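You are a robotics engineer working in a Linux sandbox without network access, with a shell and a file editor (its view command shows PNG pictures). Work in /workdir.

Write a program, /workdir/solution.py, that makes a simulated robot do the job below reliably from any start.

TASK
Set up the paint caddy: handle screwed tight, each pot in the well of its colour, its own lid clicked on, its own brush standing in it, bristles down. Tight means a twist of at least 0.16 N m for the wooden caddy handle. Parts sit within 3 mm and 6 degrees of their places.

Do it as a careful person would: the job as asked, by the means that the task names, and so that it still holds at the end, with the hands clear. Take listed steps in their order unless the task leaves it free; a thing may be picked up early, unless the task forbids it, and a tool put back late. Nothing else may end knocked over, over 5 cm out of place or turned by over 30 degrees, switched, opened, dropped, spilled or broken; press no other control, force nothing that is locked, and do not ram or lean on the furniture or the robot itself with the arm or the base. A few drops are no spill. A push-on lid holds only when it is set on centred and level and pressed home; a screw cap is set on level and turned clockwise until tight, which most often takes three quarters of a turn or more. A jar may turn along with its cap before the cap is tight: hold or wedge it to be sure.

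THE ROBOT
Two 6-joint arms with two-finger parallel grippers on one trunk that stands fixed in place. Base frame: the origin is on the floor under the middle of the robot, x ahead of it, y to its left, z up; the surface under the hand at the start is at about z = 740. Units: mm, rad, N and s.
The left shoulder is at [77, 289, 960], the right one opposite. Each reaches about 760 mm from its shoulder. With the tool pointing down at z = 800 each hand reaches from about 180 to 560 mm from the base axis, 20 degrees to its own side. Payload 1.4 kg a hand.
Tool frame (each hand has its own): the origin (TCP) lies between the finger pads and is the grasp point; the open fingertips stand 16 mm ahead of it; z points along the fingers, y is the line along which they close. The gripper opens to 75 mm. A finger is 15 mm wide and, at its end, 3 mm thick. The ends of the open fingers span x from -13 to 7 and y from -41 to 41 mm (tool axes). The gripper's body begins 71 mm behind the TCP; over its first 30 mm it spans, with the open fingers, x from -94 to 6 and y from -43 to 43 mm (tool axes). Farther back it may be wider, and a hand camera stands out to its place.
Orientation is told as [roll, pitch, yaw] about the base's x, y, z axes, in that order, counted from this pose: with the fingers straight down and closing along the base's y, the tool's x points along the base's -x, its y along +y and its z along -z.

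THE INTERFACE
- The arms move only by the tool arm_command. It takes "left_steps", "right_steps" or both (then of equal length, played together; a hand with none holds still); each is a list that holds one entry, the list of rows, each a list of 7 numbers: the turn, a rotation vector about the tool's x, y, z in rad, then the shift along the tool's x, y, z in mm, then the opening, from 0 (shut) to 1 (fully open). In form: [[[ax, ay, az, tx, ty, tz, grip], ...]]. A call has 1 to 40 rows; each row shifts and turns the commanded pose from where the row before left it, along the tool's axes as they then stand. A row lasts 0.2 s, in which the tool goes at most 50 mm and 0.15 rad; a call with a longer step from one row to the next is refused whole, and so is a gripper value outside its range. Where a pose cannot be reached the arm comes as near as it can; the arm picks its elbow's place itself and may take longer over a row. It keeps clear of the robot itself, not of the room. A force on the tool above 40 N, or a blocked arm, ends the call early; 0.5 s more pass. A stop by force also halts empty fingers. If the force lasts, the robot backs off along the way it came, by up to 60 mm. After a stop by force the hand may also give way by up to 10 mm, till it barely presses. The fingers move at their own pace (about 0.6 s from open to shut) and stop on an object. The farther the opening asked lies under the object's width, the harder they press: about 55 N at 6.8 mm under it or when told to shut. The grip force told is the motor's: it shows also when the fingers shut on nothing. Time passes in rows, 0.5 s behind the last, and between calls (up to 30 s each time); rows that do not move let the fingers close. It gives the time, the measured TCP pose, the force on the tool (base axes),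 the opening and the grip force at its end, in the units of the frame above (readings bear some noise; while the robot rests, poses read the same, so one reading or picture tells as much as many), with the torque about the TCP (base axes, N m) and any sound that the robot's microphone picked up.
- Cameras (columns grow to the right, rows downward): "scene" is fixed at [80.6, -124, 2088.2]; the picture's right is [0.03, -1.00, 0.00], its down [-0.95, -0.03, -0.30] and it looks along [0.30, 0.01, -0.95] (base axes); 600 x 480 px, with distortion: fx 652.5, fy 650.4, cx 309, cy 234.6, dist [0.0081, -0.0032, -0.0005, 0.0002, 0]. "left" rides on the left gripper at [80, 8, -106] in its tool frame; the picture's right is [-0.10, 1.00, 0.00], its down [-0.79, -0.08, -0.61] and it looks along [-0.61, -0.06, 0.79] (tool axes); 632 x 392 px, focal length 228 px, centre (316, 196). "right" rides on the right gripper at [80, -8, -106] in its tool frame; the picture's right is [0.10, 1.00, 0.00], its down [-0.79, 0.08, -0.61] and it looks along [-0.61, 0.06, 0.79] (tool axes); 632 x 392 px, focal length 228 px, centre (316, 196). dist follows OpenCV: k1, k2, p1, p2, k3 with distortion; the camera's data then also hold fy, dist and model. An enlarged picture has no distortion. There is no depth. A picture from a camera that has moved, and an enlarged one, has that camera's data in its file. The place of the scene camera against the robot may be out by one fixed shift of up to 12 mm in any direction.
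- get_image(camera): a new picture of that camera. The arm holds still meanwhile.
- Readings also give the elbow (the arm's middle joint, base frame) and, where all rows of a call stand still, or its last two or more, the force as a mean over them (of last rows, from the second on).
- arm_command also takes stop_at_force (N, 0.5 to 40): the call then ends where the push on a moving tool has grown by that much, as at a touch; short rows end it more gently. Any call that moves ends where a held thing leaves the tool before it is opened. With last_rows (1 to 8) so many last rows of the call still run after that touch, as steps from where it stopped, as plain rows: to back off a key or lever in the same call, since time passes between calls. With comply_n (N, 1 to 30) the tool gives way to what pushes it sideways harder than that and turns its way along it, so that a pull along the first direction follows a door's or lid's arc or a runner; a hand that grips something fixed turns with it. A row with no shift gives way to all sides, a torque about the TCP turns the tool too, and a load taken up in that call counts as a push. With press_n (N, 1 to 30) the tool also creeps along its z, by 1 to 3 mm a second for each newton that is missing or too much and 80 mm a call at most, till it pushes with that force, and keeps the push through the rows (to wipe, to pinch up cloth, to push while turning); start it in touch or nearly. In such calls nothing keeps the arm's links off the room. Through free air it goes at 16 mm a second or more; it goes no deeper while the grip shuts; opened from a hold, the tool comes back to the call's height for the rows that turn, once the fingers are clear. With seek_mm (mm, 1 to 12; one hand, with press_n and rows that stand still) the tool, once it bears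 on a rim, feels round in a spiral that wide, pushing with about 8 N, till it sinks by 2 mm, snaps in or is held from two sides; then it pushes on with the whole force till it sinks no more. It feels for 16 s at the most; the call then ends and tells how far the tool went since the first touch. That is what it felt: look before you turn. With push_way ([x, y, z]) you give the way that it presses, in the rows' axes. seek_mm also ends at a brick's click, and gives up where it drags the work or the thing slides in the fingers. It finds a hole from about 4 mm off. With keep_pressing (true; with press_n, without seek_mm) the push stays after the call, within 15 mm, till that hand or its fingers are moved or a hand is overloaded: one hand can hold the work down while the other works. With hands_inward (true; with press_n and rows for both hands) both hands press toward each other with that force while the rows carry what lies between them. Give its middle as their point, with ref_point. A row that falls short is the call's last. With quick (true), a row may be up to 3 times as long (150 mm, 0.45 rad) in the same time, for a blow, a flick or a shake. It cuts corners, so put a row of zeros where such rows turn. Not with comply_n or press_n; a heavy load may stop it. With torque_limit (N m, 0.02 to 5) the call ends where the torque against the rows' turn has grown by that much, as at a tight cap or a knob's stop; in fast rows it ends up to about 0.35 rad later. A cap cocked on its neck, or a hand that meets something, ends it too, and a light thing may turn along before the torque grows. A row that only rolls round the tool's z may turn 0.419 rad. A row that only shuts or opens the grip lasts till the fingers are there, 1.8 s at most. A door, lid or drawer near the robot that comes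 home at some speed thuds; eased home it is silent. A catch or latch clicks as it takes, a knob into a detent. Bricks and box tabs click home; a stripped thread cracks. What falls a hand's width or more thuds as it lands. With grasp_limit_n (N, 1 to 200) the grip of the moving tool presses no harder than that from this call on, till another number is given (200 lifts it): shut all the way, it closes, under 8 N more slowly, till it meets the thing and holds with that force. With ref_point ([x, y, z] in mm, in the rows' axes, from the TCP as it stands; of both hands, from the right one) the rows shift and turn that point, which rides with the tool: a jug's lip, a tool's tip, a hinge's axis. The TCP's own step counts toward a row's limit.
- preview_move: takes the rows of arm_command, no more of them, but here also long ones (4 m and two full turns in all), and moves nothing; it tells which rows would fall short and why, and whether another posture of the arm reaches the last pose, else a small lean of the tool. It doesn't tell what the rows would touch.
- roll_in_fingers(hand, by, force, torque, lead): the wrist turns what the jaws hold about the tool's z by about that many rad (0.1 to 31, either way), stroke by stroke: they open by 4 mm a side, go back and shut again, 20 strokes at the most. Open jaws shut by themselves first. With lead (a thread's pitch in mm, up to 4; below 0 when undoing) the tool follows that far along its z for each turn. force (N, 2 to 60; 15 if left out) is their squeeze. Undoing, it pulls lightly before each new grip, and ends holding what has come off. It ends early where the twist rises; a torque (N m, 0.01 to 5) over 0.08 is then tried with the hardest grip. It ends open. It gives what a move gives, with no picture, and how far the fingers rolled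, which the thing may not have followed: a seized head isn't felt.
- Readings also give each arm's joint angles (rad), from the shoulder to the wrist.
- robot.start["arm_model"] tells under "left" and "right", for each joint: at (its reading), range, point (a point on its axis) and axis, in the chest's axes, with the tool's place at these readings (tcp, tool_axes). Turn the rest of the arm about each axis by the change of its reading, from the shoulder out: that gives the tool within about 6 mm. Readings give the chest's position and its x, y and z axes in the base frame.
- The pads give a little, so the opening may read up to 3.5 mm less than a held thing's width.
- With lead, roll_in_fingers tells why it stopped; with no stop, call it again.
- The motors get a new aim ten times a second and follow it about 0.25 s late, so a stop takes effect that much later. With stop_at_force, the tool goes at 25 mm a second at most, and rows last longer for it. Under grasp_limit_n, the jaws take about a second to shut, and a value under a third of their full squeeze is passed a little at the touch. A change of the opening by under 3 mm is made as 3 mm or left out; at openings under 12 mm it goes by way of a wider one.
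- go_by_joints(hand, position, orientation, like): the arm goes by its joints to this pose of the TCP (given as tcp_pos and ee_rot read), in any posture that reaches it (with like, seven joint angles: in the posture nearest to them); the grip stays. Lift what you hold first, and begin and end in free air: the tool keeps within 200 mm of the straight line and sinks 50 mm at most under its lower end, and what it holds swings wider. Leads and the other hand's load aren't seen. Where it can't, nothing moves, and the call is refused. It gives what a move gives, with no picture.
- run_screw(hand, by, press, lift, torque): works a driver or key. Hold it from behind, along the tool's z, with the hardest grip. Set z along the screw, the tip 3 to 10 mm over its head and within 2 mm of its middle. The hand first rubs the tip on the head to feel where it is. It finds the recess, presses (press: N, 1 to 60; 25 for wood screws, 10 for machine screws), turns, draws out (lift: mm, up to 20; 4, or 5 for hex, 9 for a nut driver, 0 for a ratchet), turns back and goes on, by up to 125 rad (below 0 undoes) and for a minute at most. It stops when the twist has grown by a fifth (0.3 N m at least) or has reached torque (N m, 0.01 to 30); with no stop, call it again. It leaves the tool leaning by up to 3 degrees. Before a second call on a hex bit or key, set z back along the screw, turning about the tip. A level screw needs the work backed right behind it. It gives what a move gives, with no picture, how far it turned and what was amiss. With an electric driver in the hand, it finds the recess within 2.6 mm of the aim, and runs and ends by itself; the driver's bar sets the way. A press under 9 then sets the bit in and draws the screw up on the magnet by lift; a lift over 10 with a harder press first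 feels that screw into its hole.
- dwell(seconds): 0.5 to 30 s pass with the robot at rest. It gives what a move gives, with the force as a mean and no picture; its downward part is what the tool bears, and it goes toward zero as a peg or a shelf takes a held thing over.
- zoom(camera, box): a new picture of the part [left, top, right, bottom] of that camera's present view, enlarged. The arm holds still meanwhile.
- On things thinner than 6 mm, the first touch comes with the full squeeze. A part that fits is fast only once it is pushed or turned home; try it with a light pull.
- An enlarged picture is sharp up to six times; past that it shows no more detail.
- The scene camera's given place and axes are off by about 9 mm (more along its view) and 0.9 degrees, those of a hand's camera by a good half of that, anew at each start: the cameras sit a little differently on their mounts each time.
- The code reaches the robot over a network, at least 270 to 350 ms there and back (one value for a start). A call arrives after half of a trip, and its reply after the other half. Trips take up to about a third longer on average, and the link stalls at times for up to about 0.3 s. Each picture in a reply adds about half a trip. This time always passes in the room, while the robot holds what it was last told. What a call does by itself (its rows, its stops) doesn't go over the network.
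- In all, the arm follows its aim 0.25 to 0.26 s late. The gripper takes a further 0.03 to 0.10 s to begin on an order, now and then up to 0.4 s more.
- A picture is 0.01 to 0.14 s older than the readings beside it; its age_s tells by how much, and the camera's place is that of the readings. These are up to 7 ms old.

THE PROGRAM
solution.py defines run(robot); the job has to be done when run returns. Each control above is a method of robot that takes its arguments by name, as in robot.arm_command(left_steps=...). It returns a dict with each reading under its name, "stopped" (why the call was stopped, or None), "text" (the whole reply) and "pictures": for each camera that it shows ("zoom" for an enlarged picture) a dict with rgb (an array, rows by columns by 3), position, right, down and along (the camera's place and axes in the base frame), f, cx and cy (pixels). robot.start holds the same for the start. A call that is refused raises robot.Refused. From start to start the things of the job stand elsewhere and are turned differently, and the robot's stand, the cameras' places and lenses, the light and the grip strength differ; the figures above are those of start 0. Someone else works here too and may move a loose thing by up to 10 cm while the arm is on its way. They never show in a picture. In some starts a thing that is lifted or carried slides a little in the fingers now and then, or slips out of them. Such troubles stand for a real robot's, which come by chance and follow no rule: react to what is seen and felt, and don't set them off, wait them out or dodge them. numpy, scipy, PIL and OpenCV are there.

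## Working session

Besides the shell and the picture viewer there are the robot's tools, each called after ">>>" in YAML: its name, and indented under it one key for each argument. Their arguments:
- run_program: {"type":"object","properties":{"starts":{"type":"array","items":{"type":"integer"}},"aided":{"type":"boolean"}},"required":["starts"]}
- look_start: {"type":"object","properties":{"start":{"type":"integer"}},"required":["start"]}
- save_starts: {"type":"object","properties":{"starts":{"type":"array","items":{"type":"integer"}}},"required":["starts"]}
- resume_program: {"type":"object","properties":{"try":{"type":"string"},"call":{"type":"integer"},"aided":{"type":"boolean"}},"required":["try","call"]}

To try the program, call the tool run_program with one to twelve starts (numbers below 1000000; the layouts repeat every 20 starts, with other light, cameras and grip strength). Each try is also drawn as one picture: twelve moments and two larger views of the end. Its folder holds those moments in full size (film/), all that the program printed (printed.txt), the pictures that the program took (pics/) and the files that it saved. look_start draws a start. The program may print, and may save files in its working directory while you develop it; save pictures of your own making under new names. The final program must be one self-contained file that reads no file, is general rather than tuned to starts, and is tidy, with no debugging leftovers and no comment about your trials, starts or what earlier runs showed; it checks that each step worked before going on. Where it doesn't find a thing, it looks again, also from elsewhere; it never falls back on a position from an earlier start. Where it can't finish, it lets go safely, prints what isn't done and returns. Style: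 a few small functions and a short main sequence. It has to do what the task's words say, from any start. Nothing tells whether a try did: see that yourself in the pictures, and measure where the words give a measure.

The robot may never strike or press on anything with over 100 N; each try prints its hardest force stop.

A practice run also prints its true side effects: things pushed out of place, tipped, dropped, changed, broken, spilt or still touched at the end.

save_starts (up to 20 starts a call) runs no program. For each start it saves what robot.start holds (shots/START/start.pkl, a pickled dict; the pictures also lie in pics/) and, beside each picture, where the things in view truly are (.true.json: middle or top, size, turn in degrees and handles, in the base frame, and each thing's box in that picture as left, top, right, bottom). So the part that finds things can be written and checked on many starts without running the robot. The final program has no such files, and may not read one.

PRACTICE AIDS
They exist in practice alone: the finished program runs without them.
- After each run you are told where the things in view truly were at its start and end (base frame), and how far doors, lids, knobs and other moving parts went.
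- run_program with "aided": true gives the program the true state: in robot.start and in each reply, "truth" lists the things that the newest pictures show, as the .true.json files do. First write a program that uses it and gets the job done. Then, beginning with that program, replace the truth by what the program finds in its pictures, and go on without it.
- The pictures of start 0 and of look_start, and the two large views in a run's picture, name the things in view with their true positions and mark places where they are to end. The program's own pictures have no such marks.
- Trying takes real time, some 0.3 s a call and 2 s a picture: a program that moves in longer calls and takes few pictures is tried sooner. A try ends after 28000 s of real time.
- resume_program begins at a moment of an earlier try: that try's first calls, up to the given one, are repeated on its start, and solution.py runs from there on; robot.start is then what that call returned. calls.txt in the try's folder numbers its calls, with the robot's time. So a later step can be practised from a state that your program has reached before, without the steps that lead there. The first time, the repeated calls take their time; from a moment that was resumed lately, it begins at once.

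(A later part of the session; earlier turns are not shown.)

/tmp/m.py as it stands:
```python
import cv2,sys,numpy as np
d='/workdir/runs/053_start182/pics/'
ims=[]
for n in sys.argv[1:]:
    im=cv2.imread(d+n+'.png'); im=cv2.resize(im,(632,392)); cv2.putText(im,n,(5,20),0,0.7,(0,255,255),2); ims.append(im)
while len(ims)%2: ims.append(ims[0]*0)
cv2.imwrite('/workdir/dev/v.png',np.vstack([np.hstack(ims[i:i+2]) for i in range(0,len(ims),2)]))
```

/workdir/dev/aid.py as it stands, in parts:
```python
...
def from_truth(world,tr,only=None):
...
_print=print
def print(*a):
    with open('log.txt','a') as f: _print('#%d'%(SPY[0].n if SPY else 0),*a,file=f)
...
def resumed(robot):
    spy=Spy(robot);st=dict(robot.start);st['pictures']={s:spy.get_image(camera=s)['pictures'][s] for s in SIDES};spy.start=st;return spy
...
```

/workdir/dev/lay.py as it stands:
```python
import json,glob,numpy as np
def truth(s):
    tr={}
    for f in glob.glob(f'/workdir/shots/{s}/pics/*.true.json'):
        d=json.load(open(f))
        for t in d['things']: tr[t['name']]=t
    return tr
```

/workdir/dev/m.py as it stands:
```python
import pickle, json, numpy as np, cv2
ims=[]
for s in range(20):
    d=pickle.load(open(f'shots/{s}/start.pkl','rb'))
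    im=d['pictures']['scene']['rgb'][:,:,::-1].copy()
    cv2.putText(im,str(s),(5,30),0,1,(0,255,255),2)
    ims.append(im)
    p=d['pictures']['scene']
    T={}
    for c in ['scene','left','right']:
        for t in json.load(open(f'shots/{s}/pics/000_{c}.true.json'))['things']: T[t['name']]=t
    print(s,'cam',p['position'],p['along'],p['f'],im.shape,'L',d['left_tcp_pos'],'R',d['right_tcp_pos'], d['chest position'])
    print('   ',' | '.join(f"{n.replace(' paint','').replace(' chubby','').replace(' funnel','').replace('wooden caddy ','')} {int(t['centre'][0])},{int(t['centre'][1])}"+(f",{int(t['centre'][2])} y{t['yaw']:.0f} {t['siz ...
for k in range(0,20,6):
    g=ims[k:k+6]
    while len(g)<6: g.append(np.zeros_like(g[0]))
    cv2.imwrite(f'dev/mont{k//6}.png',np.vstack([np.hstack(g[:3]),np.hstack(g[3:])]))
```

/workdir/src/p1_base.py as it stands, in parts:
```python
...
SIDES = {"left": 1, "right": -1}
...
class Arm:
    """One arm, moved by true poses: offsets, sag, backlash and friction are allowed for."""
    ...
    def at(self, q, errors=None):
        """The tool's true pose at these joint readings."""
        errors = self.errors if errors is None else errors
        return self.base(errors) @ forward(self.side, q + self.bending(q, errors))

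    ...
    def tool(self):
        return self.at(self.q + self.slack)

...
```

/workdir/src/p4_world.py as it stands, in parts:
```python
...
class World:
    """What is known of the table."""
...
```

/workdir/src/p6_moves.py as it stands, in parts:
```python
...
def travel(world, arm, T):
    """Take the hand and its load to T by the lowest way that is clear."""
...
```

View /workdir/dev/v.png

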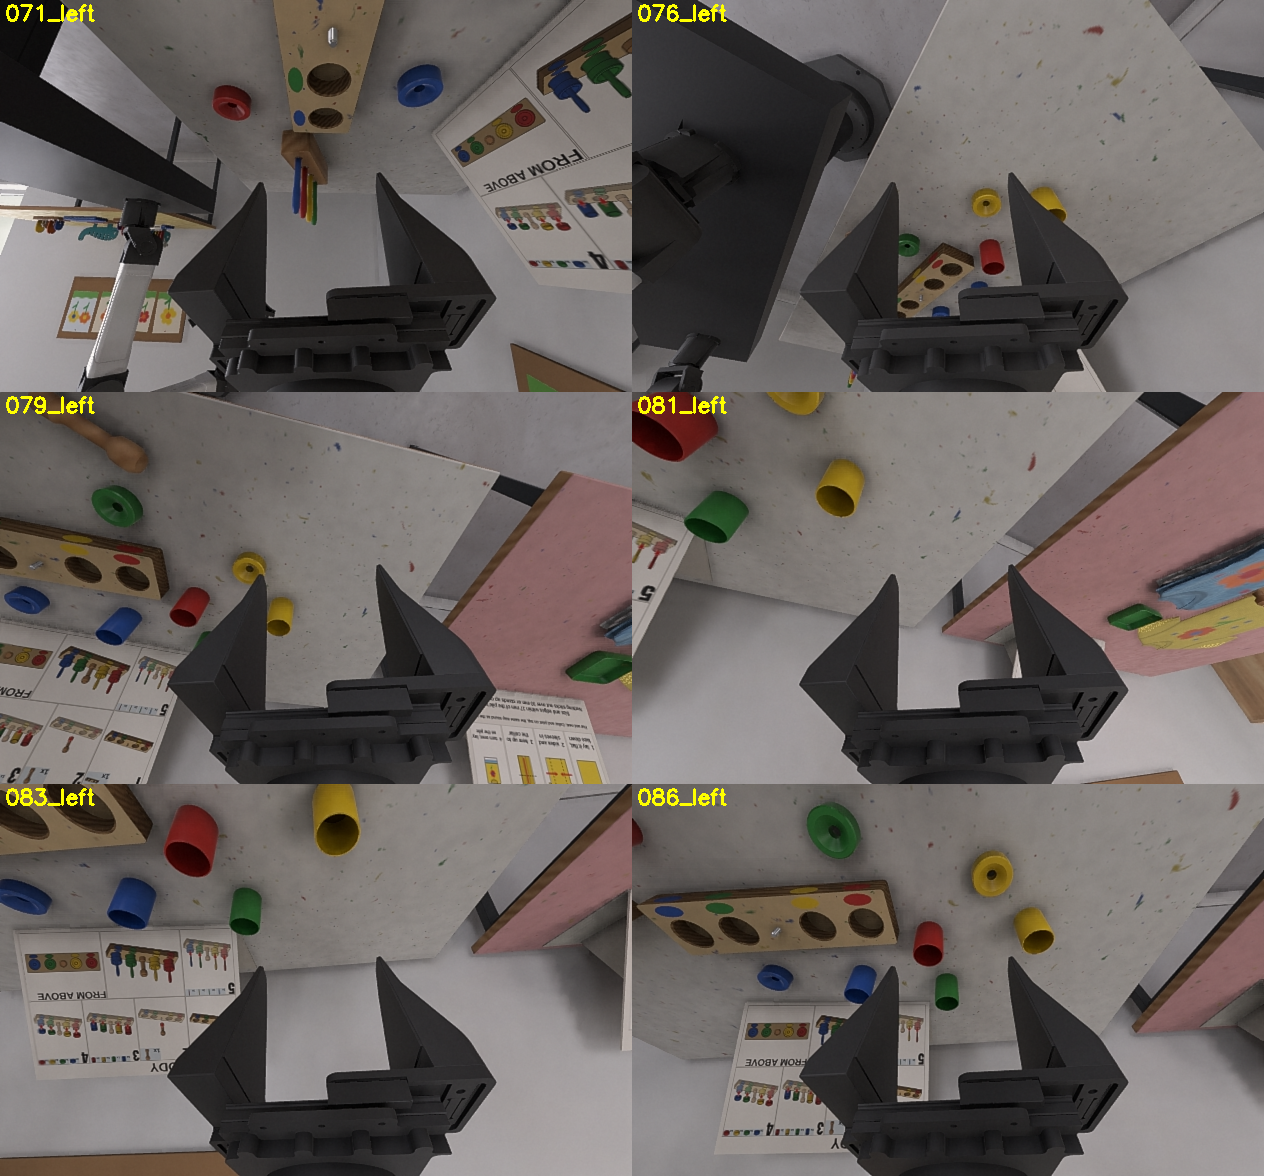

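```bash
cd /workdir; sed -n 96,112p runs/053_start182/calls.txt; python3 /tmp/m.py 098_left 124_right 129_zoom 134_left 137_left 139_left
```

```text
96 230.4 s arm_command
97 230.8 s get_image
98 235.6 s arm_command
99 263.8 s arm_command
100 264.1 s zoom
101 265.6 s arm_command
102 268.4 s arm_command
103 273.1 s arm_command
104 277.5 s arm_command
105 277.8 s get_image
106 281.7 s arm_command
107 282.0 s get_image
108 284.9 s arm_command
109 285.2 s get_image
110 287.6 s arm_command
111 287.9 s get_image
112 290.6 s arm_command
```

View /workdir/dev/v.png

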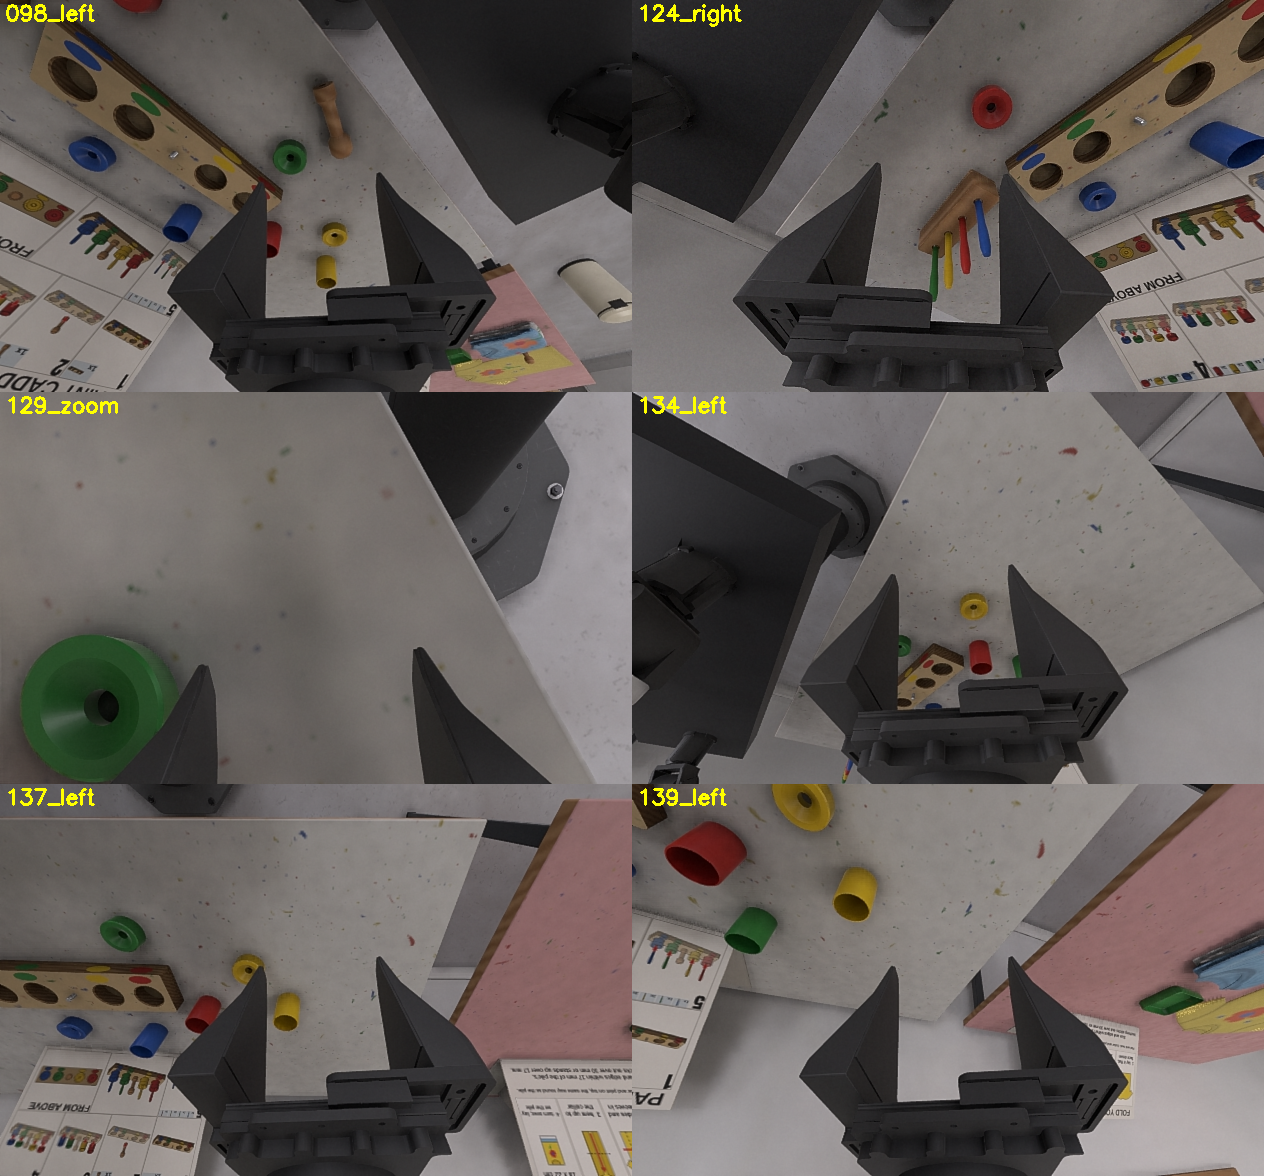

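```bash
cd /workdir; cat > solution.py <<'E'
def run(robot):
    print(robot.start["text"][:1500])
    r = robot.get_image(camera="scene")
    for t in r.get("truth", []):
        print(str(t)[:200])
E
```

```text
(no output)
```

>>> resume_program:
  try: "053_start182"
  call: 99
  aided: true

```text
start 182: the program ran to its end; ended at 264 s after 1 calls; force stops 0; side effects: caddy handle on the floor; picture: runs/054_start182/film.png
truly, at the start (base frame, mm): paint caddy middle [472.0, 36.0, 764.0], turned -92.0 degrees; red paint pot middle [529.0, 261.0, 771.0], turned -19.0 degrees; red chubby brush middle [433.0, -251.0, 822.0], turned -78.0 degrees; yellow paint pot middle [520.0, 428.0, 771.0], turned 75.0 degrees; yellow chubby brush middle [442.0, -296.0, 822.0], turned -78.0 degrees; green paint pot middle [653.0, 279.0, 771.0], turned -166.0 degrees; green chubby brush middle [452.0, -341.0, 822.0], turned -78.0 degrees; blue paint pot middle [612.0, 116.0, 771.0], turned 43.0 degrees; blue chubby brush middle [423.0, -206.0, 822.0], turned -78.0 degrees; wooden caddy handle middle [273.0, 174.0, 757.0], turned -115.0 degrees; red funnel lid middle [331.0, -96.0, 751.0], turned -93.0 degrees; yellow funnel lid middle [435.0, 362.0, 751.0], turned 174.0 degrees; green funnel lid middle [365.0, 170.0, 751.0], turned 73.0 degrees; blue funnel lid middle [598.0, -60.0, 751.0], turned 64.0 degrees; brush block middle [437.0, -273.0, 764.0], turned -78.0 degrees
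truly, at the end (base frame, mm): paint caddy middle [472.0, 36.0, 764.0], turned -92.0 degrees; red paint pot middle [529.0, 261.0, 771.0], turned -19.0 degrees; red chubby brush middle [433.0, -251.0, 822.0], turned -78.0 degrees; yellow paint pot middle [520.0, 428.0, 771.0], turned 75.0 degrees; yellow chubby brush middle [442.0, -296.0, 822.0], turned -78.0 degrees; green paint pot middle [653.0, 279.0, 771.0], turned -166.0 degrees; green chubby brush middle [452.0, -341.0, 822.0], turned -78.0 degrees; blue paint pot middle [612.0, 116.0, 771.0], turned 43.0 degrees; blue chubby brush middle [423.0, -206.0, 822.0], turned -78.0 degrees; wooden caddy handle middle [261.0, -68.0, 59.0], turned 81.0 degrees; red funnel lid middle [331.0, -96.0, 751.0], turned -93.0 degrees; yellow funnel lid middle [435.0, 362.0, 751.0], turned 174.0 degrees; green funnel lid middle [365.0, 170.0, 751.0], turned 73.0 degrees; blue funnel lid middle [598.0, -60.0, 751.0], turned 64.0 degrees; brush block middle [437.0, -273.0, 764.0], turned -78.0 degrees
0.04, -0.03]
right_width: 75.0
right_gripper_force: 0.1
right_joint angles: [-0.827, -0.105, 0.0, 1.658, 1.227, 1.534, -0.106]
right_elbow: [55.1, -294.0, 1223.1]
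left joints allow a turn about the tool's z of: [3.142, -1.047]
chest position: [-0.0, 0.0, 959.9]
chest axes: [[1.0, 0.0, 0.0], [0.0, 1.0, 0.0], [0.0, 0.0, 1.0]]
{'name': 'paint caddy', 'centre': [472.0, 36.0, 764.0], 'size': [352.0, 92.0, 48.0], 'yaw': -92.0, 'tilt': 0, 'foot_top_z': [740.0, 788.0]}
{'name': 'red paint pot', 'centre': [529.0, 261.0, 771.0], 'size': [48.0, 48.0, 62.0], 'yaw': -19.0, 'tilt': 0, 'foot_top_z': [740.0, 802.0]}
{'name': 'red chubby brush', 'centre': [433.0, -251.0, 822.0], 'size': [15.0, 15.0, 149.0], 'yaw': -78.0, 'tilt': 0, 'foot_top_z': [748.0, 897.0]}
{'name': 'yellow paint pot', 'centre': [520.0, 428.0, 771.0], 'size': [48.0, 48.0, 62.0], 'yaw': 75.0, 'tilt': 0, 'foot_top_z': [740.0, 802.0]}
{'name': 'yellow chubby brush', 'centre': [442.0, -296.0, 822.0], 'size': [15.0, 15.0, 149.0], 'yaw': -78.0, 'tilt': 0, 'foot_top_z': [748.0, 897.0]}
{'name': 'green paint pot', 'centre': [653.0, 279.0, 771.0], 'size': [48.0, 48.0, 62.0], 'yaw': -166.0, 'tilt': 0, 'foot_top_z': [740.0, 802.0]}
{'name': 'green chubby brush', 'centre': [452.0, -341.0, 822.0], 'size': [15.0, 15.0, 149.0], 'yaw': -78.0, 'tilt': 0, 'foot_top_z': [748.0, 897.0]}
{'name': 'blue paint pot', 'centre': [612.0, 116.0, 771.0], 'size': [48.0, 48.0, 62.0], 'yaw': 43.0, 'tilt': 0, 'foot_top_z': [740.0, 802.0]}
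{'name': 'blue chubby brush', 'centre': [423.0, -206.0, 822.0], 'size': [15.0, 15.0, 149.0], 'yaw': -78.0, 'tilt': 0, 'foot_top_z': [748.0, 897.0]}
{'name': 'wooden caddy handle', 'centre': [176.0, -13.0, 117.0], 'size': [36.0, 36.0, 109.0], 'yaw': 70.0, 'tilt': 132, 'foot_top_z': [63.0, 172.0]}
{'name': 'red funnel lid', 'centre': [331.0, -96.0, 751.0], 'size': [56.0, 56.0, 22.0], 'yaw': -93.0, 'tilt': 0, 'foot_top_z': [740.0, 762.0]}
{'name': 'yellow funnel lid', 'centre': [435.0, 362.0, 751.0], 'size': [56.0, 56.0, 22.0], 'yaw': 174.0, 'tilt': 0, 'foot_top_z': [740.0, 762.0]}
{'name': 'green funnel lid', 'centre': [365.0, 170.0, 751.0], 'size': [56.0, 56.0, 22.0], 'yaw': 73.0, 'tilt': 0, 'foot_top_z': [740.0, 762.0]}
{'name': 'blue funnel lid', 'centre': [598.0, -60.0, 751.0], 'size': [56.0, 56.0, 22.0], 'yaw': 64.0, 'tilt': 0, 'foot_top_z': [740.0, 762.0]}
{'name': 'brush block', 'centre': [437.0, -273.0, 764.0], 'size': [190.0, 56.0, 48.0], 'yaw': -78.0, 'tilt': 0, 'foot_top_z': [740.0, 788.0]}
```

```bash
cd /workdir; cat dev/aid.py dev/res.py dev/build.sh dev/final.sh; cat runs/054_start182/printed.txt | head -20
```

```text
def true_name(p):
    if p.kind in ('caddy','block'): return {'caddy':'paint caddy','block':'brush block'}[p.kind]
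    return {'handle':'wooden caddy handle','pot':p.tint+' paint pot','lid':p.tint+' funnel lid','brush':p.tint+' chubby brush'}[p.kind]
def from_truth(world,tr,only=None):
    t=tr['paint caddy'];world.caddy.pose=pose(about(2,np.radians(t['yaw'])),[*t['centre'][:2],772])
    if only: return
    t=tr['brush block'];world.block.pose=pose(about(2,np.radians(t['yaw'])),[*t['centre'][:2],788])
    for p in world.parts:
        t=tr[true_name(p)]
        R=about(2,np.radians(t['yaw']))@about(1,-np.radians(t['tilt'])) if t['tilt']>45 else np.eye(3)
        p.pose=pose(R,t['centre'])@pose(p=[0,0,-p.length/2])
    world.spots=[p.pose[:3,3] for p in world.parts]+list(apply(world.caddy.pose,[[x,y,0] for x in(-150,-50,50,150) for y in(-40,40)]))+[apply(world.handle.pose,[0,0,100])]
    world.surveyed=True


import pickle, time
np.set_printoptions(precision=1,suppress=True,linewidth=200)
class Spy:
    def __init__(s,robot):
        SPY.append(s)
        s.r=robot;s.start=robot.start;s.Refused=robot.Refused;s.f=open('replies.txt','w');s.n=0;s.tr={t['name']:t for t in robot.start.get('truth',[])};s.last=robot.start
    def __getattr__(s,k):
        def call(**kw):
            r=getattr(s.r,k)(**kw);s.n+=1;s.last=r
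            s.f.write('#%d %s %s\n%s\n'%(s.n,k,{a:(len(b[0]) if 'steps' in a else b) for a,b in kw.items()},r['text']));s.f.flush()
            for t in r.get('truth') or []: s.tr[t['name']]=t
            if r['stopped']: print('   STOPPED',r['stopped'])
            for l in r['text'].split('\n'):
                if l.startswith('heard') or 'reach' in l or 'short' in l: print('   !',l[:200])
            return r
        return call
SPY=[];SHOTS=[0]
_print=print
def print(*a):
    with open('log.txt','a') as f: _print('#%d'%(SPY[0].n if SPY else 0),*a,file=f)
if 'truth' in globals(): print=_print
def shot(view,tag,fits=(),things=()):
    im=cv2.resize(np.clip(view.rgb/view.white*215,0,255).astype(np.uint8),None,fx=1.5,fy=1.5,interpolation=cv2.INTER_CUBIC)[:,:,::-1].copy()
    cv2.drawContours(im,cv2.findContours(np.uint8(cv2.resize(view.free,im.shape[1::-1])<128),1,2)[0],-1,(255,0,0),1)
    P=lambda u:tuple(np.int32((u+.5)*1.5*8-4))
    for thing,T in things:
        _,p,_,_=thing.outline(apply(inv(T),view.T[:3,3]))
        for u in view.pixels(apply(T,p)): cv2.circle(im,P(u),10,(255,0,255),-1,cv2.LINE_AA,3)
    for f in fits:
        for v,p,u,a,w in f.seen:
            if v is view:
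                for x in u: cv2.circle(im,P(x),7,(255,255,0),-1,cv2.LINE_AA,3)
    cv2.putText(im,tag,(5,22),0,.7,(0,255,255),2)
    if 'truth' in globals(): return im
    cv2.imwrite('d%03d_%s.jpg'%(SPY[0].n,tag.split(':')[0].replace(' ','_')),im)
def tru(p):
    t=SPY[0].tr.get(true_name(p))
    return t and (t['centre'],t['yaw'],t['tilt'])
VIEWS=[]
def dump(v): return dict(rgb=v.rgb,T=v.T,f=v.f,c=v.centre,white=v.white,tool=v.tool,free=v.free>0)
def ypr(T): return round(np.degrees(np.arctan2(T[1,0],T[0,0])),1)
def keep(world):
    pickle.dump(dict(poses={t.name:t.pose for t in [world.caddy,world.block,*world.parts]},spots=world.spots,seated=[p.name for p in world.seated],
        arms=[{k:getattr(a,k) for k in ('errors','mount','q','slack','held','width','opening','white','doubt','commanded','aim','way','drift','push')}|dict(load=a.load and a.load.name) for a in world.arms],surveyed=world.surveyed),open('w%03d.pkl'%SPY[0].n,'wb'))
def restore(world,d):
    if isinstance(d,str): d=pickle.load(open(d,'rb'))
    by={t.name:t for t in [world.caddy,world.block,*world.parts]}
    for k,T in d['poses'].items(): by[k].pose=T
    world.spots=d['spots'];world.seated=[by[k] for k in d['seated']];world.surveyed=d['surveyed']
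    for a,e in zip(world.arms,d['arms']):
        for k,v in e.items():
            if k=='load': a.load=v and by[v]
            elif k!='q' or 'truth' in globals(): setattr(a,k,v)

def resumed(robot):
    spy=Spy(robot);st=dict(robot.start);st['pictures']={s:spy.get_image(camera=s)['pictures'][s] for s in SIDES};spy.start=st;return spy
class Assembly:
    def __init__(s,world): s.w=world
    def outline(s,eye):
        c=s.w.caddy;S=np.array([0,c.ROW,0.]);t,p,a,n=s.w.handle.outline(eye-S)
        return [np.concatenate(x) for x in zip(c.outline(eye),(t,p+S,a,n))]
def tv(arm,T):
    ahead=unit((arm.tool[:3,3]-(arm.tool@arm.eye)[:3,3])*[1,1,0]);z=T[:3,2]
    return '(%.1f,%.1f)'%(np.degrees(z@ahead),np.degrees(z@np.cross(UP,ahead)))
def diag(tag,world,arm,part,views,asm=True):
    if part.kind!='brush': return
    f=Fit(part,views[-1:],part.pose,[4,4,3,.1,.1,0],5,world.things());sd=np.degrees(np.sqrt(np.diag(f.covariance)[3:5]))
    o=['DIAG',tag,part.tint,arm.side,'est',tv(arm,part.pose),'free',tv(arm,f.pose),'sd%.1f'%sd.max()]
    if asm:
        for th,ot in ((world.caddy,world.things()),(Assembly(world),[t for t in world.things(world.caddy)])):
            g=Fit(th,views,levelled(world.caddy.pose),[4,4,4,.05,.05,.03],6,ot);o+=[tv(arm,g.pose),'sd%.1f'%np.degrees(np.sqrt(np.diag(g.covariance)[3:5])).max()]
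    ahead=unit((arm.tool[:3,3]-(arm.tool@arm.eye)[:3,3])*[1,1,0])
    print(*o,'dir %.0f'%np.degrees(np.arctan2(ahead[1],ahead[0])),'true',(tru(part) or [0,0,-1])[2])

def make_arms(robot): return [Arm(robot, side) for side in SIDES]


def run(robot):
    robot = resumed(robot)
    world = World([Arm(robot, side) for side in SIDES])
    restore(world, STATE)
    for arm in world.arms:
        arm.drift = 1000
    experiment(world)
#!/bin/bash
cd /workdir/src; cat p[0-9]_*.py "$@" > ../solution.py; python3 -m py_compile ../solution.py
#!/bin/bash
cd /workdir/src; cat p[0-9]_*.py | grep -v '# DEV' > ../solution.py; python3 -m py_compile ../solution.py
clock: 263.8
left_tcp_pos: [284.3, 205.9, 805.6]
left_ee_rot: [0.022, 0.6, 1.121]
left_contact_force: [-0.1, 0.5, -0.1]
left_mean force: [0.03, 0.14, 0.38]
left_ft_torque: [0.04, -0.01, -0.05]
left_width: 59.0
left_gripper_force: 0.1
left_joint angles: [-0.077, 0.538, 0.0, 2.183, 0.771, 1.072, 0.949]
left_elbow: [214.9, 312.0, 1186.9]
right_tcp_pos: [250.9, -505.1, 1046.4]
right_ee_rot: [-0.004, -0.363, -0.714]
right_contact_force: [0.8, 0.1, -1.0]
right_mean force: [0.33, 0.21, -0.07]
right_ft_torque: [-0.01, -0.04, -0.03]
right_width: 75.0
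right_gripper_force: 0.1
right_joint angles: [-0.827, -0.105, 0.0, 1.658, 1.227, 1.534, -0.106]
right_elbow: [55.1, -294.0, 1223.1]
left joints allow a turn about the tool's z of: [3.142, -1.047]
```

```bash
cd /workdir; cat > /tmp/x.py <<'E'


def run(robot):
    robot = resumed(robot)
    world = World([Arm(robot, side) for side in SIDES])
    r = robot.get_image(camera="scene")
    _print(r["left_tcp_pos"], robot.tr['wooden caddy handle'])
    from_truth(world, robot.tr)
    arm = world.arms[0]
    arm.drift = 0
    T = arm.at(np.delete(np.array([-0.077, 0.538, 0.0, 2.183, 0.771, 1.072, 0.949]), 2))
    arm.opening = 59.0
    real = arm.follow
    def pieces(path, push=0.0):
        _print(len(path))
        for k in range(0, len(path), 2):
            real(path[k:k + 2])
            robot.tr.pop('wooden caddy handle', None)
            r = robot.get_image(camera="scene")
            r = robot.get_image(camera="left")
            t = robot.tr.get('wooden caddy handle')
            _print(r["clock"], r["left_tcp_pos"], t and (t['centre'], t['yaw'], t['tilt']), arm.heard)
    arm.follow = pieces
    travel(world, arm, T)
    for k in range(4):
        r = robot.get_image(camera="left")
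        t = robot.tr.get('wooden caddy handle')
        _print(r["clock"], r["left_tcp_pos"], t and (t['centre'], t['yaw'], t['tilt']), arm.heard)
E
dev/build.sh ../dev/aid.py ../dev/res.py /tmp/x.py
```

```text
(no output)
```

>>> resume_program:
  try: "053_start182"
  call: 98
  aided: true

```text
start 182: the program crashed; ended at 237 s after 3 calls; force stops 0; side effects: none; picture: runs/055_start182/film.png
truly, at the start (base frame, mm): paint caddy middle [472.0, 36.0, 764.0], turned -92.0 degrees; red paint pot middle [529.0, 261.0, 771.0], turned -19.0 degrees; red chubby brush middle [433.0, -251.0, 822.0], turned -78.0 degrees; yellow paint pot middle [520.0, 428.0, 771.0], turned 75.0 degrees; yellow chubby brush middle [442.0, -296.0, 822.0], turned -78.0 degrees; green paint pot middle [653.0, 279.0, 771.0], turned -166.0 degrees; green chubby brush middle [452.0, -341.0, 822.0], turned -78.0 degrees; blue paint pot middle [612.0, 116.0, 771.0], turned 43.0 degrees; blue chubby brush middle [423.0, -206.0, 822.0], turned -78.0 degrees; wooden caddy handle middle [273.0, 174.0, 757.0], turned -115.0 degrees; red funnel lid middle [331.0, -96.0, 751.0], turned -93.0 degrees; yellow funnel lid middle [435.0, 362.0, 751.0], turned 174.0 degrees; green funnel lid middle [365.0, 170.0, 751.0], turned 73.0 degrees; blue funnel lid middle [598.0, -60.0, 751.0], turned 64.0 degrees; brush block middle [437.0, -273.0, 764.0], turned -78.0 degrees
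truly, at the end (base frame, mm): paint caddy middle [472.0, 36.0, 764.0], turned -92.0 degrees; red paint pot middle [529.0, 261.0, 771.0], turned -19.0 degrees; red chubby brush middle [433.0, -251.0, 822.0], turned -78.0 degrees; yellow paint pot middle [520.0, 428.0, 771.0], turned 75.0 degrees; yellow chubby brush middle [442.0, -296.0, 822.0], turned -78.0 degrees; green paint pot middle [653.0, 279.0, 771.0], turned -166.0 degrees; green chubby brush middle [452.0, -341.0, 822.0], turned -78.0 degrees; blue paint pot middle [612.0, 116.0, 771.0], turned 43.0 degrees; blue chubby brush middle [423.0, -206.0, 822.0], turned -78.0 degrees; wooden caddy handle middle [273.0, 174.0, 757.0], turned -115.0 degrees; red funnel lid middle [331.0, -96.0, 751.0], turned -93.0 degrees; yellow funnel lid middle [435.0, 362.0, 751.0], turned 174.0 degrees; green funnel lid middle [365.0, 170.0, 751.0], turned 73.0 degrees; blue funnel lid middle [598.0, -60.0, 751.0], turned 64.0 degrees; brush block middle [437.0, -273.0, 764.0], turned -78.0 degrees
Traceback (most recent call last):
  File "solution.py", line 1913, in run
    _print(r["left_tcp_pos"], robot.tr['wooden caddy handle'])
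           ~^^^^^^^^^^^^^^^^
KeyError: 'left_tcp_pos'
```

```bash
cd /workdir; sed -i 's/r\["clock"\], r\["left_tcp_pos"\]/arm.tool[:3,3].round()/; s/_print(r\["left_tcp_pos"\], /_print(/' /tmp/x.py; dev/build.sh ../dev/aid.py ../dev/res.py /tmp/x.py
```

```text
(no output)
```

>>> resume_program:
  try: "053_start182"
  call: 98
  aided: true

```text
start 182: the program ran to its end; ended at 255 s after 25 calls; force stops 0; side effects: caddy handle on the floor; picture: runs/056_start182/film.png
truly, at the start (base frame, mm): paint caddy middle [472.0, 36.0, 764.0], turned -92.0 degrees; red paint pot middle [529.0, 261.0, 771.0], turned -19.0 degrees; red chubby brush middle [433.0, -251.0, 822.0], turned -78.0 degrees; yellow paint pot middle [520.0, 428.0, 771.0], turned 75.0 degrees; yellow chubby brush middle [442.0, -296.0, 822.0], turned -78.0 degrees; green paint pot middle [653.0, 279.0, 771.0], turned -166.0 degrees; green chubby brush middle [452.0, -341.0, 822.0], turned -78.0 degrees; blue paint pot middle [612.0, 116.0, 771.0], turned 43.0 degrees; blue chubby brush middle [423.0, -206.0, 822.0], turned -78.0 degrees; wooden caddy handle middle [273.0, 174.0, 757.0], turned -115.0 degrees; red funnel lid middle [331.0, -96.0, 751.0], turned -93.0 degrees; yellow funnel lid middle [435.0, 362.0, 751.0], turned 174.0 degrees; green funnel lid middle [365.0, 170.0, 751.0], turned 73.0 degrees; blue funnel lid middle [598.0, -60.0, 751.0], turned 64.0 degrees; brush block middle [437.0, -273.0, 764.0], turned -78.0 degrees
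truly, at the end (base frame, mm): paint caddy middle [472.0, 36.0, 764.0], turned -92.0 degrees; red paint pot middle [529.0, 261.0, 771.0], turned -19.0 degrees; red chubby brush middle [433.0, -251.0, 822.0], turned -78.0 degrees; yellow paint pot middle [520.0, 428.0, 771.0], turned 75.0 degrees; yellow chubby brush middle [442.0, -296.0, 822.0], turned -78.0 degrees; green paint pot middle [653.0, 279.0, 771.0], turned -166.0 degrees; green chubby brush middle [452.0, -341.0, 822.0], turned -78.0 degrees; blue paint pot middle [612.0, 116.0, 771.0], turned 43.0 degrees; blue chubby brush middle [423.0, -206.0, 822.0], turned -78.0 degrees; red funnel lid middle [331.0, -96.0, 751.0], turned -93.0 degrees; green funnel lid middle [365.0, 170.0, 751.0], turned 73.0 degrees; blue funnel lid middle [598.0, -60.0, 751.0], turned 64.0 degrees; brush block middle [437.0, -273.0, 764.0], turned -78.0 degrees
{'name': 'wooden caddy handle', 'centre': [273.0, 174.0, 757.0], 'size': [36.0, 36.0, 109.0], 'yaw': -115.0, 'tilt': 88, 'foot_top_z': [737.0, 777.0]}
12
[ 269.  489. 1022.] ([273.0, 174.0, 757.0], -115.0, 88) 
[310. 442. 969.] ([273.0, 174.0, 757.0], -115.0, 88) 
[333. 385. 922.] ([273.0, 174.0, 757.0], -115.0, 88) 
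[336. 326. 877.] ([273.0, 174.0, 757.0], -115.0, 88) 
[320. 267. 839.] ([273.0, 174.0, 757.0], -115.0, 88) 
[288. 213. 807.] ([136.0, 49.0, 195.0], -5.0, 51) 
[288. 213. 807.] ([136.0, 49.0, 195.0], -5.0, 51) 
[288. 213. 807.] ([136.0, 49.0, 195.0], -5.0, 51) 
[288. 213. 807.] ([136.0, 49.0, 195.0], -5.0, 51) 
[288. 213. 807.] ([136.0, 49.0, 195.0], -5.0, 51)
```

```bash
cd /workdir; python3 - <<'E'
s=open('/tmp/x.py').read()
s=s.replace("""        for k in range(0, len(path), 2):
            real(path[k:k + 2])
""","""        real(path[:8])
        for q in np.linspace(path[7], path[-1], 22)[1:]:
            real(q[None])
""").replace("""            r = robot.get_image(camera="scene")
            r = robot.get_image(camera="left")
            t = robot.tr.get('wooden caddy handle')
            _print(arm.tool[:3,3].round(), t and (t['centre'], t['yaw'], t['tilt']), arm.heard)
""","""            r = robot.get_image(camera="left")
            t = robot.tr.get('wooden caddy handle')
            _print(arm.tool[:3,3].round(), t and (t['centre'], t['yaw'], t['tilt']), arm.heard, arm.force)
            if t and t['centre'][2] < 600: return
""")
open('/tmp/x.py','w').write(s)
E
dev/build.sh ../dev/aid.py ../dev/res.py /tmp/x.py
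```

```text
(no output)
```

>>> resume_program:
  try: "053_start182"
  call: 98
  aided: true

```text
start 182: the program ran to its end; ended at 273 s after 40 calls; force stops 0; side effects: caddy handle on the floor; picture: runs/057_start182/film.png
truly, at the start (base frame, mm): paint caddy middle [472.0, 36.0, 764.0], turned -92.0 degrees; red paint pot middle [529.0, 261.0, 771.0], turned -19.0 degrees; red chubby brush middle [433.0, -251.0, 822.0], turned -78.0 degrees; yellow paint pot middle [520.0, 428.0, 771.0], turned 75.0 degrees; yellow chubby brush middle [442.0, -296.0, 822.0], turned -78.0 degrees; green paint pot middle [653.0, 279.0, 771.0], turned -166.0 degrees; green chubby brush middle [452.0, -341.0, 822.0], turned -78.0 degrees; blue paint pot middle [612.0, 116.0, 771.0], turned 43.0 degrees; blue chubby brush middle [423.0, -206.0, 822.0], turned -78.0 degrees; wooden caddy handle middle [273.0, 174.0, 757.0], turned -115.0 degrees; red funnel lid middle [331.0, -96.0, 751.0], turned -93.0 degrees; yellow funnel lid middle [435.0, 362.0, 751.0], turned 174.0 degrees; green funnel lid middle [365.0, 170.0, 751.0], turned 73.0 degrees; blue funnel lid middle [598.0, -60.0, 751.0], turned 64.0 degrees; brush block middle [437.0, -273.0, 764.0], turned -78.0 degrees
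truly, at the end (base frame, mm): paint caddy middle [472.0, 36.0, 764.0], turned -92.0 degrees; red paint pot middle [529.0, 261.0, 771.0], turned -19.0 degrees; red chubby brush middle [433.0, -251.0, 822.0], turned -78.0 degrees; yellow paint pot middle [520.0, 428.0, 771.0], turned 75.0 degrees; yellow chubby brush middle [442.0, -296.0, 822.0], turned -78.0 degrees; green paint pot middle [653.0, 279.0, 771.0], turned -166.0 degrees; green chubby brush middle [452.0, -341.0, 822.0], turned -78.0 degrees; blue paint pot middle [612.0, 116.0, 771.0], turned 43.0 degrees; blue chubby brush middle [423.0, -206.0, 822.0], turned -78.0 degrees; red funnel lid middle [331.0, -96.0, 751.0], turned -93.0 degrees; yellow funnel lid middle [435.0, 362.0, 751.0], turned 174.0 degrees; green funnel lid middle [365.0, 170.0, 751.0], turned 73.0 degrees; blue funnel lid middle [598.0, -60.0, 751.0], turned 64.0 degrees; brush block middle [437.0, -273.0, 764.0], turned -78.0 degrees
{'name': 'wooden caddy handle', 'centre': [273.0, 174.0, 757.0], 'size': [36.0, 36.0, 109.0], 'yaw': -115.0, 'tilt': 88, 'foot_top_z': [737.0, 777.0]}
12
[335. 317. 874.] ([273.0, 174.0, 757.0], -115.0, 88)  [0.2 0.2 0.6]
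[335. 312. 870.] ([273.0, 174.0, 757.0], -115.0, 88)  [0.2 0.3 1. ]
[333. 307. 866.] ([273.0, 174.0, 757.0], -115.0, 88)  [0.3 0.1 0.8]
[333. 301. 862.] ([273.0, 174.0, 757.0], -115.0, 88)  [0.1 0.3 0.8]
[331. 296. 858.] ([273.0, 174.0, 757.0], -115.0, 88)  [-0.3  0.6  0.8]
[328. 290. 854.] ([273.0, 174.0, 757.0], -115.0, 88)  [-0.1  0.3  0.7]
[328. 285. 851.] ([273.0, 174.0, 757.0], -115.0, 88)  [-0.2  0.5  0.7]
[326. 280. 848.] ([273.0, 174.0, 757.0], -115.0, 88)  [-0.2  0.3  0.9]
[323. 274. 845.] ([273.0, 174.0, 757.0], -115.0, 88)  [-0.1  0.3  0.4]
[322. 269. 841.] ([273.0, 174.0, 757.0], -115.0, 88)  [-0.   0.3  0.8]
[319. 264. 838.] ([273.0, 174.0, 757.0], -115.0, 88)  [0.1 0.2 0.8]
[318. 257. 835.] ([273.0, 174.0, 757.0], -115.0, 88)  [0.1 0.1 0.2]
[315. 252. 832.] ([273.0, 174.0, 757.0], -115.0, 88)  [-0.1  0.4  0.7]
[311. 247. 829.] ([273.0, 174.0, 757.0], -115.0, 88)  [-0.2  0.4  0.7]
[309. 242. 825.] ([239.0, 119.0, 757.0], 18.0, 88)  [0.  0.2 0.9]
[306. 237. 823.] ([303.0, -226.0, 17.0], -85.0, 88) heard: thud, thud, thud [-0.1  0.1  0.8]
[306. 237. 823.] ([352.0, -303.0, 17.0], -53.0, 88) heard: thud, thud, thud
[306. 237. 823.] ([404.0, -359.0, 17.0], -38.0, 88) heard: thud, thud, thud
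[306. 237. 823.] ([470.0, -411.0, 17.0], 146.0, 88) heard: thud, thud, thud
[306. 237. 823.] ([511.0, -435.0, 17.0], -28.0, 88) heard: thud, thud, thud
```

```bash
cd /workdir; dev/final.sh; cat dev/pl.py dev/ld.py dev/off.py | head -80; cat runs/053_start180/printed.txt
```

```text
exec(open('/workdir/dev/off.py').read())
tl=lambda T:'%d'%np.degrees(np.arccos(-T[2,2]))
def make(s,seed):
    w=World(make_arms(R(s)));from_truth(w,truth(s));rng=np.random.default_rng(seed)
    if seed:
        d=np.r_[rng.normal(0,4,2),0]
        for t in w.things(): t.pose=shifted(t.pose,d+np.r_[rng.normal(0,1,2),0])
        for a in w.arms: a.errors=rng.normal(0,1,18)*np.r_[[.002,.006,.006,.025,.025,.03],[2]*3,[0]*3,.1,[0,0,2],[.003,.015]]
    return w
if __name__=='__main__':
  for s in map(int,sys.argv[3:]):
   for seed in eval(sys.argv[2]):
    w=make(s,seed);o=[];t0=time.time()
    far=np.min([norm(np.array([w.caddy.place(p)[:2,3] for p in w.pots])-[60,300*k],axis=1) for k in (1,-1)],0).max()
    def do(m):
        o.append(m.part.tint[0]+m.part.kind[0].upper()+m.arm.side[0]+tl(m.take)+('' if m.stop is None else '^' if upright(m.stop) else '_')+'!'*w.bold)
        if m.part in w.seated: w.seated.remove(m.part)
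        if m.stop is None: w.seated.append(m.part);m.part.pose=w.caddy.place(m.part)
        else: m.part.pose=m.stop
    carry_out=lambda w,m:do(m)
    w.parts=w.parts[:int(sys.argv[1])]
    try: bring_forward(w);assemble(w)
    except Trouble as e: o.append('FAIL '+str(e))
    _print(s,seed,round(far),*o,round(time.time()-t0,1),flush=True)
exec(open('/workdir/dev/pl.py').read().split("if __name__")[0])
import traceback,signal
def load(run,n):
    w=World(make_arms(R(0)));restore(w,f'/workdir/runs/{run}/w{n:03d}.pkl');return w
import sys,pickle,glob,time;sys.path.insert(0,'/workdir/dev')
from lay import *
from view import *
for f in sorted(glob.glob('/workdir/src/p[0-9]_*.py')): exec(open(f).read())
np.set_printoptions(precision=2,suppress=True,linewidth=200)
exec(open('/workdir/dev/aid.py').read())
class R:
    def __init__(s,k): s.start=pickle.load(open(f'/workdir/shots/{k}/start.pkl','rb'))
def undump(d):
    v=View(dict(rgb=d['rgb'],f=d['f'][0],cx=d['c'][0]+.5,cy=d['c'][1]+.5),d['T'],d['white']);v.free=np.uint8(d['free'])*255;v.tool=d['tool'];return v
Setback: the blue lid is not where it was
Setback: the blue lid is out of reach
Setback: the blue lid is out of reach
Setback: the blue lid is out of reach
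Setback: the blue lid is out of reach
Setback: the blue lid is out of reach
Setback: the blue lid is out of reach
Setback: the blue lid is out of reach
Setback: the blue lid is out of reach
Setback: the blue lid is out of reach
Setback: the blue lid is out of reach
Setback: the blue lid is out of reach
Not done: blue lid, red brush, yellow brush, green brush, blue brush
```

View /workdir/runs/053_start180/film.png

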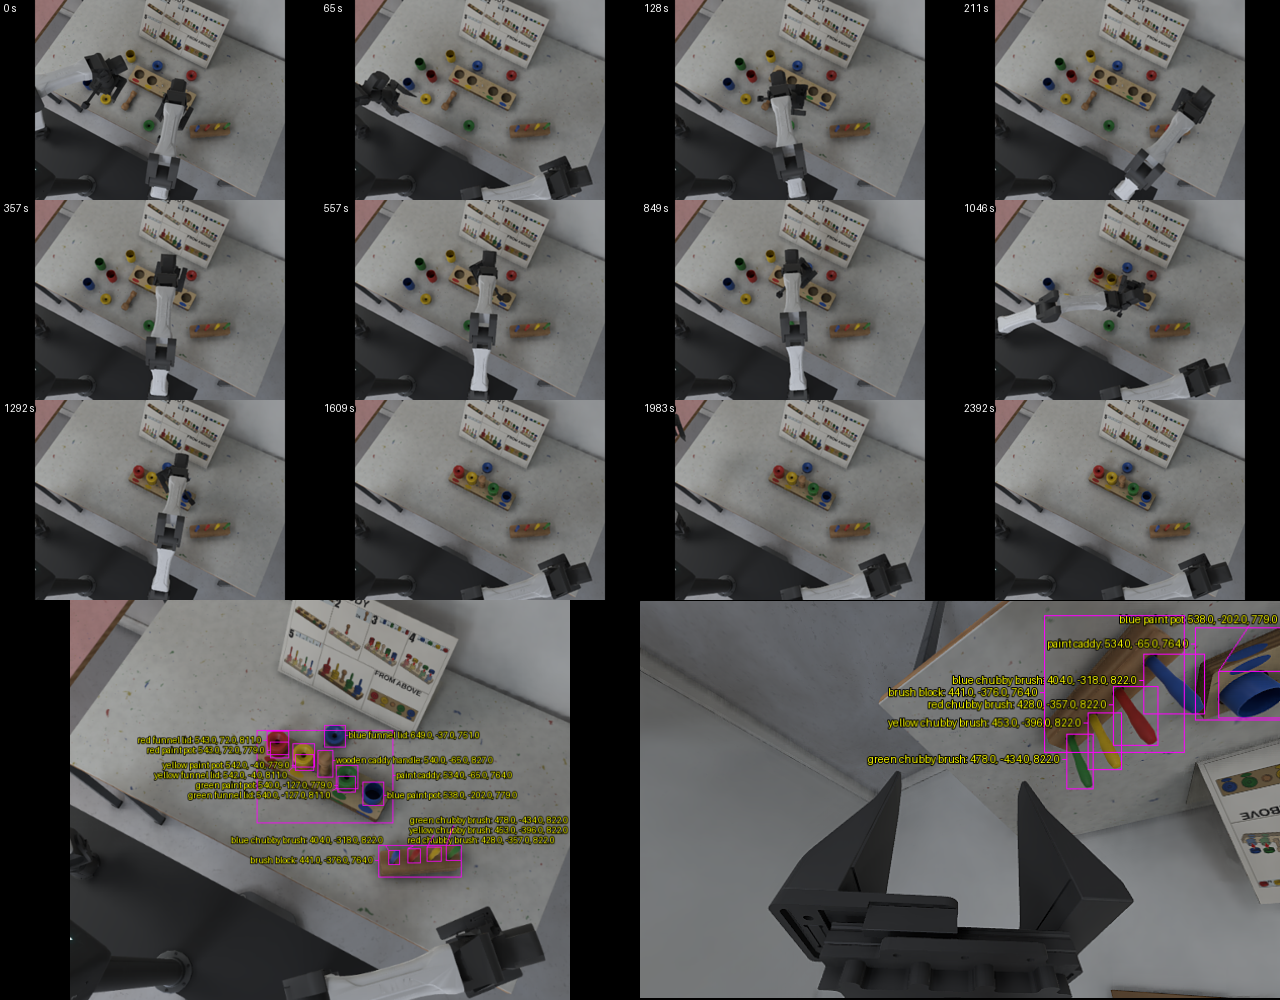

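```bash
cd /workdir; nproc; for r in runs/049* runs/050* runs/052* runs/053*; do echo -n "$(basename $r): "; grep -h Setback $r/printed.txt | sed 's/Setback: //' | uniq -c | awk '{$1=$1};1' | tr '\n' ';' | cut -c1-230; echo; done; cat src/p3_things.py | sed -n 1,110p
```

```text
2
049_start149: 1 the green lid is not where it was;

049_start150: 
049_start151: 
049_start152: 1 a part slipped from the fingers;

049_start153: 1 a part slipped from the fingers;1 the blue pot is not where it was;

049_start154: 1 the green pot is not where it was;1 a part slipped from the fingers;

049_start155: 1 a part slipped from the fingers;

049_start156: 1 a part slipped from the fingers;1 the yellow pot is not where it was;

050_start157: 1 a part slipped from the fingers;

050_start158: 1 the blue pot is not where it was;

050_start159: 
050_start160: 
050_start161: 
050_start162: 1 the red pot is not where it was;

050_start163: 
050_start164: 1 a part slipped from the fingers;10 there is no way to move the green brush;

050_start165: 1 the brown handle is not where it was;

050_start166: 
052_start167: 
052_start168: 
052_start169: 
052_start170: 1 the brown handle is not where it was;

052_start171: 1 the red pot is not where it was;

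052_start172: 
052_start173: 1 a part slipped from the fingers;1 the blue lid is not where it was;

052_start174: 
052_start175: 
052_start176: 
053_start177: 
053_start178: 
053_start179: 
053_start180: 1 the blue lid is not where it was;11 the blue lid is out of reach;

053_start181: 
053_start182: 1 the brown handle is not where it was;9 the brown handle is not to be seen;

053_start183: 
053_start184: 3 a part slipped from the fingers;

053_start185: 
053_start186: 


# ---------------------------------------------------------------- the things

PROFILES = {"pot": [(0, 23.2), (1, 24), (62, 24)],                      # height, radius of what is painted
            "lid": [(0, 27.3), (0.6, 27.8), (19.6, 27.8), (22, 25.7)],
            "brush": [(41.5, 5.8), (92, 5.8), (108, 7.3), (136, 7.3), (148.5, 5)],
            "handle": [(0, 15), (18, 15), (27, 10), (73, 10), (80.5, 17), (96, 18), (100, 17.7), (109, 13)]}
HOLLOW = {"pot": 1, "lid": -1}                                          # the open end, along z


def box_distance(T, low, high, points):
    p = apply(inv(T), points)
    return np.maximum(low - p, p - high).max(-1)


class Part:
    """A pot, lid, brush or handle. Its frame lies in its foot, z along it."""

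    def __init__(self, kind, tint):
        self.kind, self.tint, self.name = kind, tint, f"{tint} {kind}"
        self.profile = np.array(PROFILES[kind], float)
        self.length = self.profile[-1, 0]
        self.pose = self.home = None      # where it is, and where it was last taken from
        self.stops = []                   # where it has been set down on its way
        self.snapped = False              # whether a lid has been heard to snap on
        self.straightened = 0             # how often a brush has been stood upright again

    def radius(self, z):
        return np.interp(z, *self.profile.T)

    def depth(self, p, foot=0):
        """Distance from the surface for points in its own frame, below 0 inside."""
        return np.maximum(np.hypot(p[..., 0], p[..., 1]) - self.radius(p[..., 2]),
                          np.maximum(foot - p[..., 2], p[..., 2] - self.length))

    def painted(self, p):
        return self.depth(p, self.profile[0, 0])

    def distance(self, points):
        return self.depth(apply(inv(self.pose), points))

    def hull(self, T=None):
        ring = ellipse(0, 0, 1, 1, 12)[0]
        rings = [ring * self.radius(z) + UP * z for z in np.unique([0, *self.profile[:, 0]])]
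        return apply(self.pose if T is None else T, np.vstack(rings))

    def outline(self, eye):
        """Points of the silhouette seen from eye, with their tangents and outward normals."""
        sides = np.diff(self.profile, axis=0)
        faces = np.vstack([[-1, 0], unit(sides)[:, ::-1] * [-1, 1], [1, 0]])      # normals: up, out
        ring, rows = ellipse(0, 0, 1, 1, 64)[0], []
        for (z, r), below, above in zip(self.profile, faces, faces[1:]):
            points, normals = ring * r + UP * z, [ring * out + UP * up for up, out in (below, above)]
            edge = np.prod([((eye - points) * n).sum(1) for n in normals], 0) < 0
            rows += list(zip(points[edge], np.cross(ring, UP)[edge], unit(sum(normals))[edge]))[::1 if r > 9 else 2]
        for (z, r), side, (up, out) in zip(self.profile, sides, faces[1:]):
            cos = (out * r - up * (eye[2] - z)) / (out * np.hypot(*eye[:2]))
            for turn in [np.arccos(cos), -np.arccos(cos)] if abs(cos) < 1 else []:
                way = about(2, np.arctan2(eye[1], eye[0]) + turn)[:, 0]
                along = way * side[1] + UP * side[0]
                rows += [(way * r + UP * z + along * share, unit(along), way * out + UP * up)
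                         for share in np.arange(1.5, norm(side) - 1, 2.5) / norm(side)]
        points, tangents, normals = (np.array(column) for column in zip(*rows))
        sights = (points + normals)[:, None] + unit(eye - points)[:, None] * np.arange(-120, 120, 3.0)[:, None]
        keep = self.painted(sights).min(1) > 0
        tints = np.full(len(points), "glossy " + self.tint if self.tint in COLOURS else self.tint)
        outline = [column[keep] for column in (tints, points, tangents, normals)]
        return self.with_glare(outline, eye) if self.kind in HOLLOW else outline

    def with_glare(self, outline, eye):
        """Seen at a low angle, the closed end shines: its rim then is an edge all round, of no sure tint."""
        end, ring = -HOLLOW[self.kind], ellipse(0, 0, 1, 1, 64)[0]
        z, r = self.profile[-1 if end > 0 else 0]
        if not 0 < end * unit(eye - UP * z)[2] < 0.45:
            return outline
        rim = np.full(len(ring), "any"), ring * r + UP * z, np.cross(ring, UP), unit(ring + UP * end)
        return [np.concatenate([old[outline[1][:, 2] != z], new]) for old, new in zip(outline, rim)]


class Box:
    """A wooden box. Its frame lies in the middle of its top, x along it."""
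    pose = None

    def depth(self, p):
        return np.maximum((abs(p[..., :2]) - self.HALF).max(-1), abs(p[..., 2] + self.HEIGHT / 2) - self.HEIGHT / 2)

    painted = depth

    def distance(self, points):
        return self.depth(apply(inv(self.pose), points))

    def hull(self, T=None):
        corners = np.array(list(product((-1, 1), (-1, 1), (-1, 0)))) * [*self.HALF, self.HEIGHT]
        return apply(self.pose if T is None else T, corners)


class Block(Box):
    """The block that the brushes come in."""
    HALF, HEIGHT = np.array([95.0, 28.0]), 48.0
    kind, tint, name = "block", "brown", "brush block"

    def outline(self, eye):
        half, middle, axes, rows = np.r_[self.HALF, self.HEIGHT / 2], -UP * self.HEIGHT / 2, np.eye(3), []
        for k, signs in product(range(3), product((-1, 1), repeat=2)):
            faces = np.delete(axes, k, 0) * np.array(signs)[:, None]
            edge = middle + faces.sum(0) * half
            if np.prod(faces @ (eye - edge)) < 0:
                rows += [(edge + axes[k] * t, axes[k], unit(faces.sum(0)))
                         for t in np.arange(5 - half[k], half[k] - 4, 4)]
```

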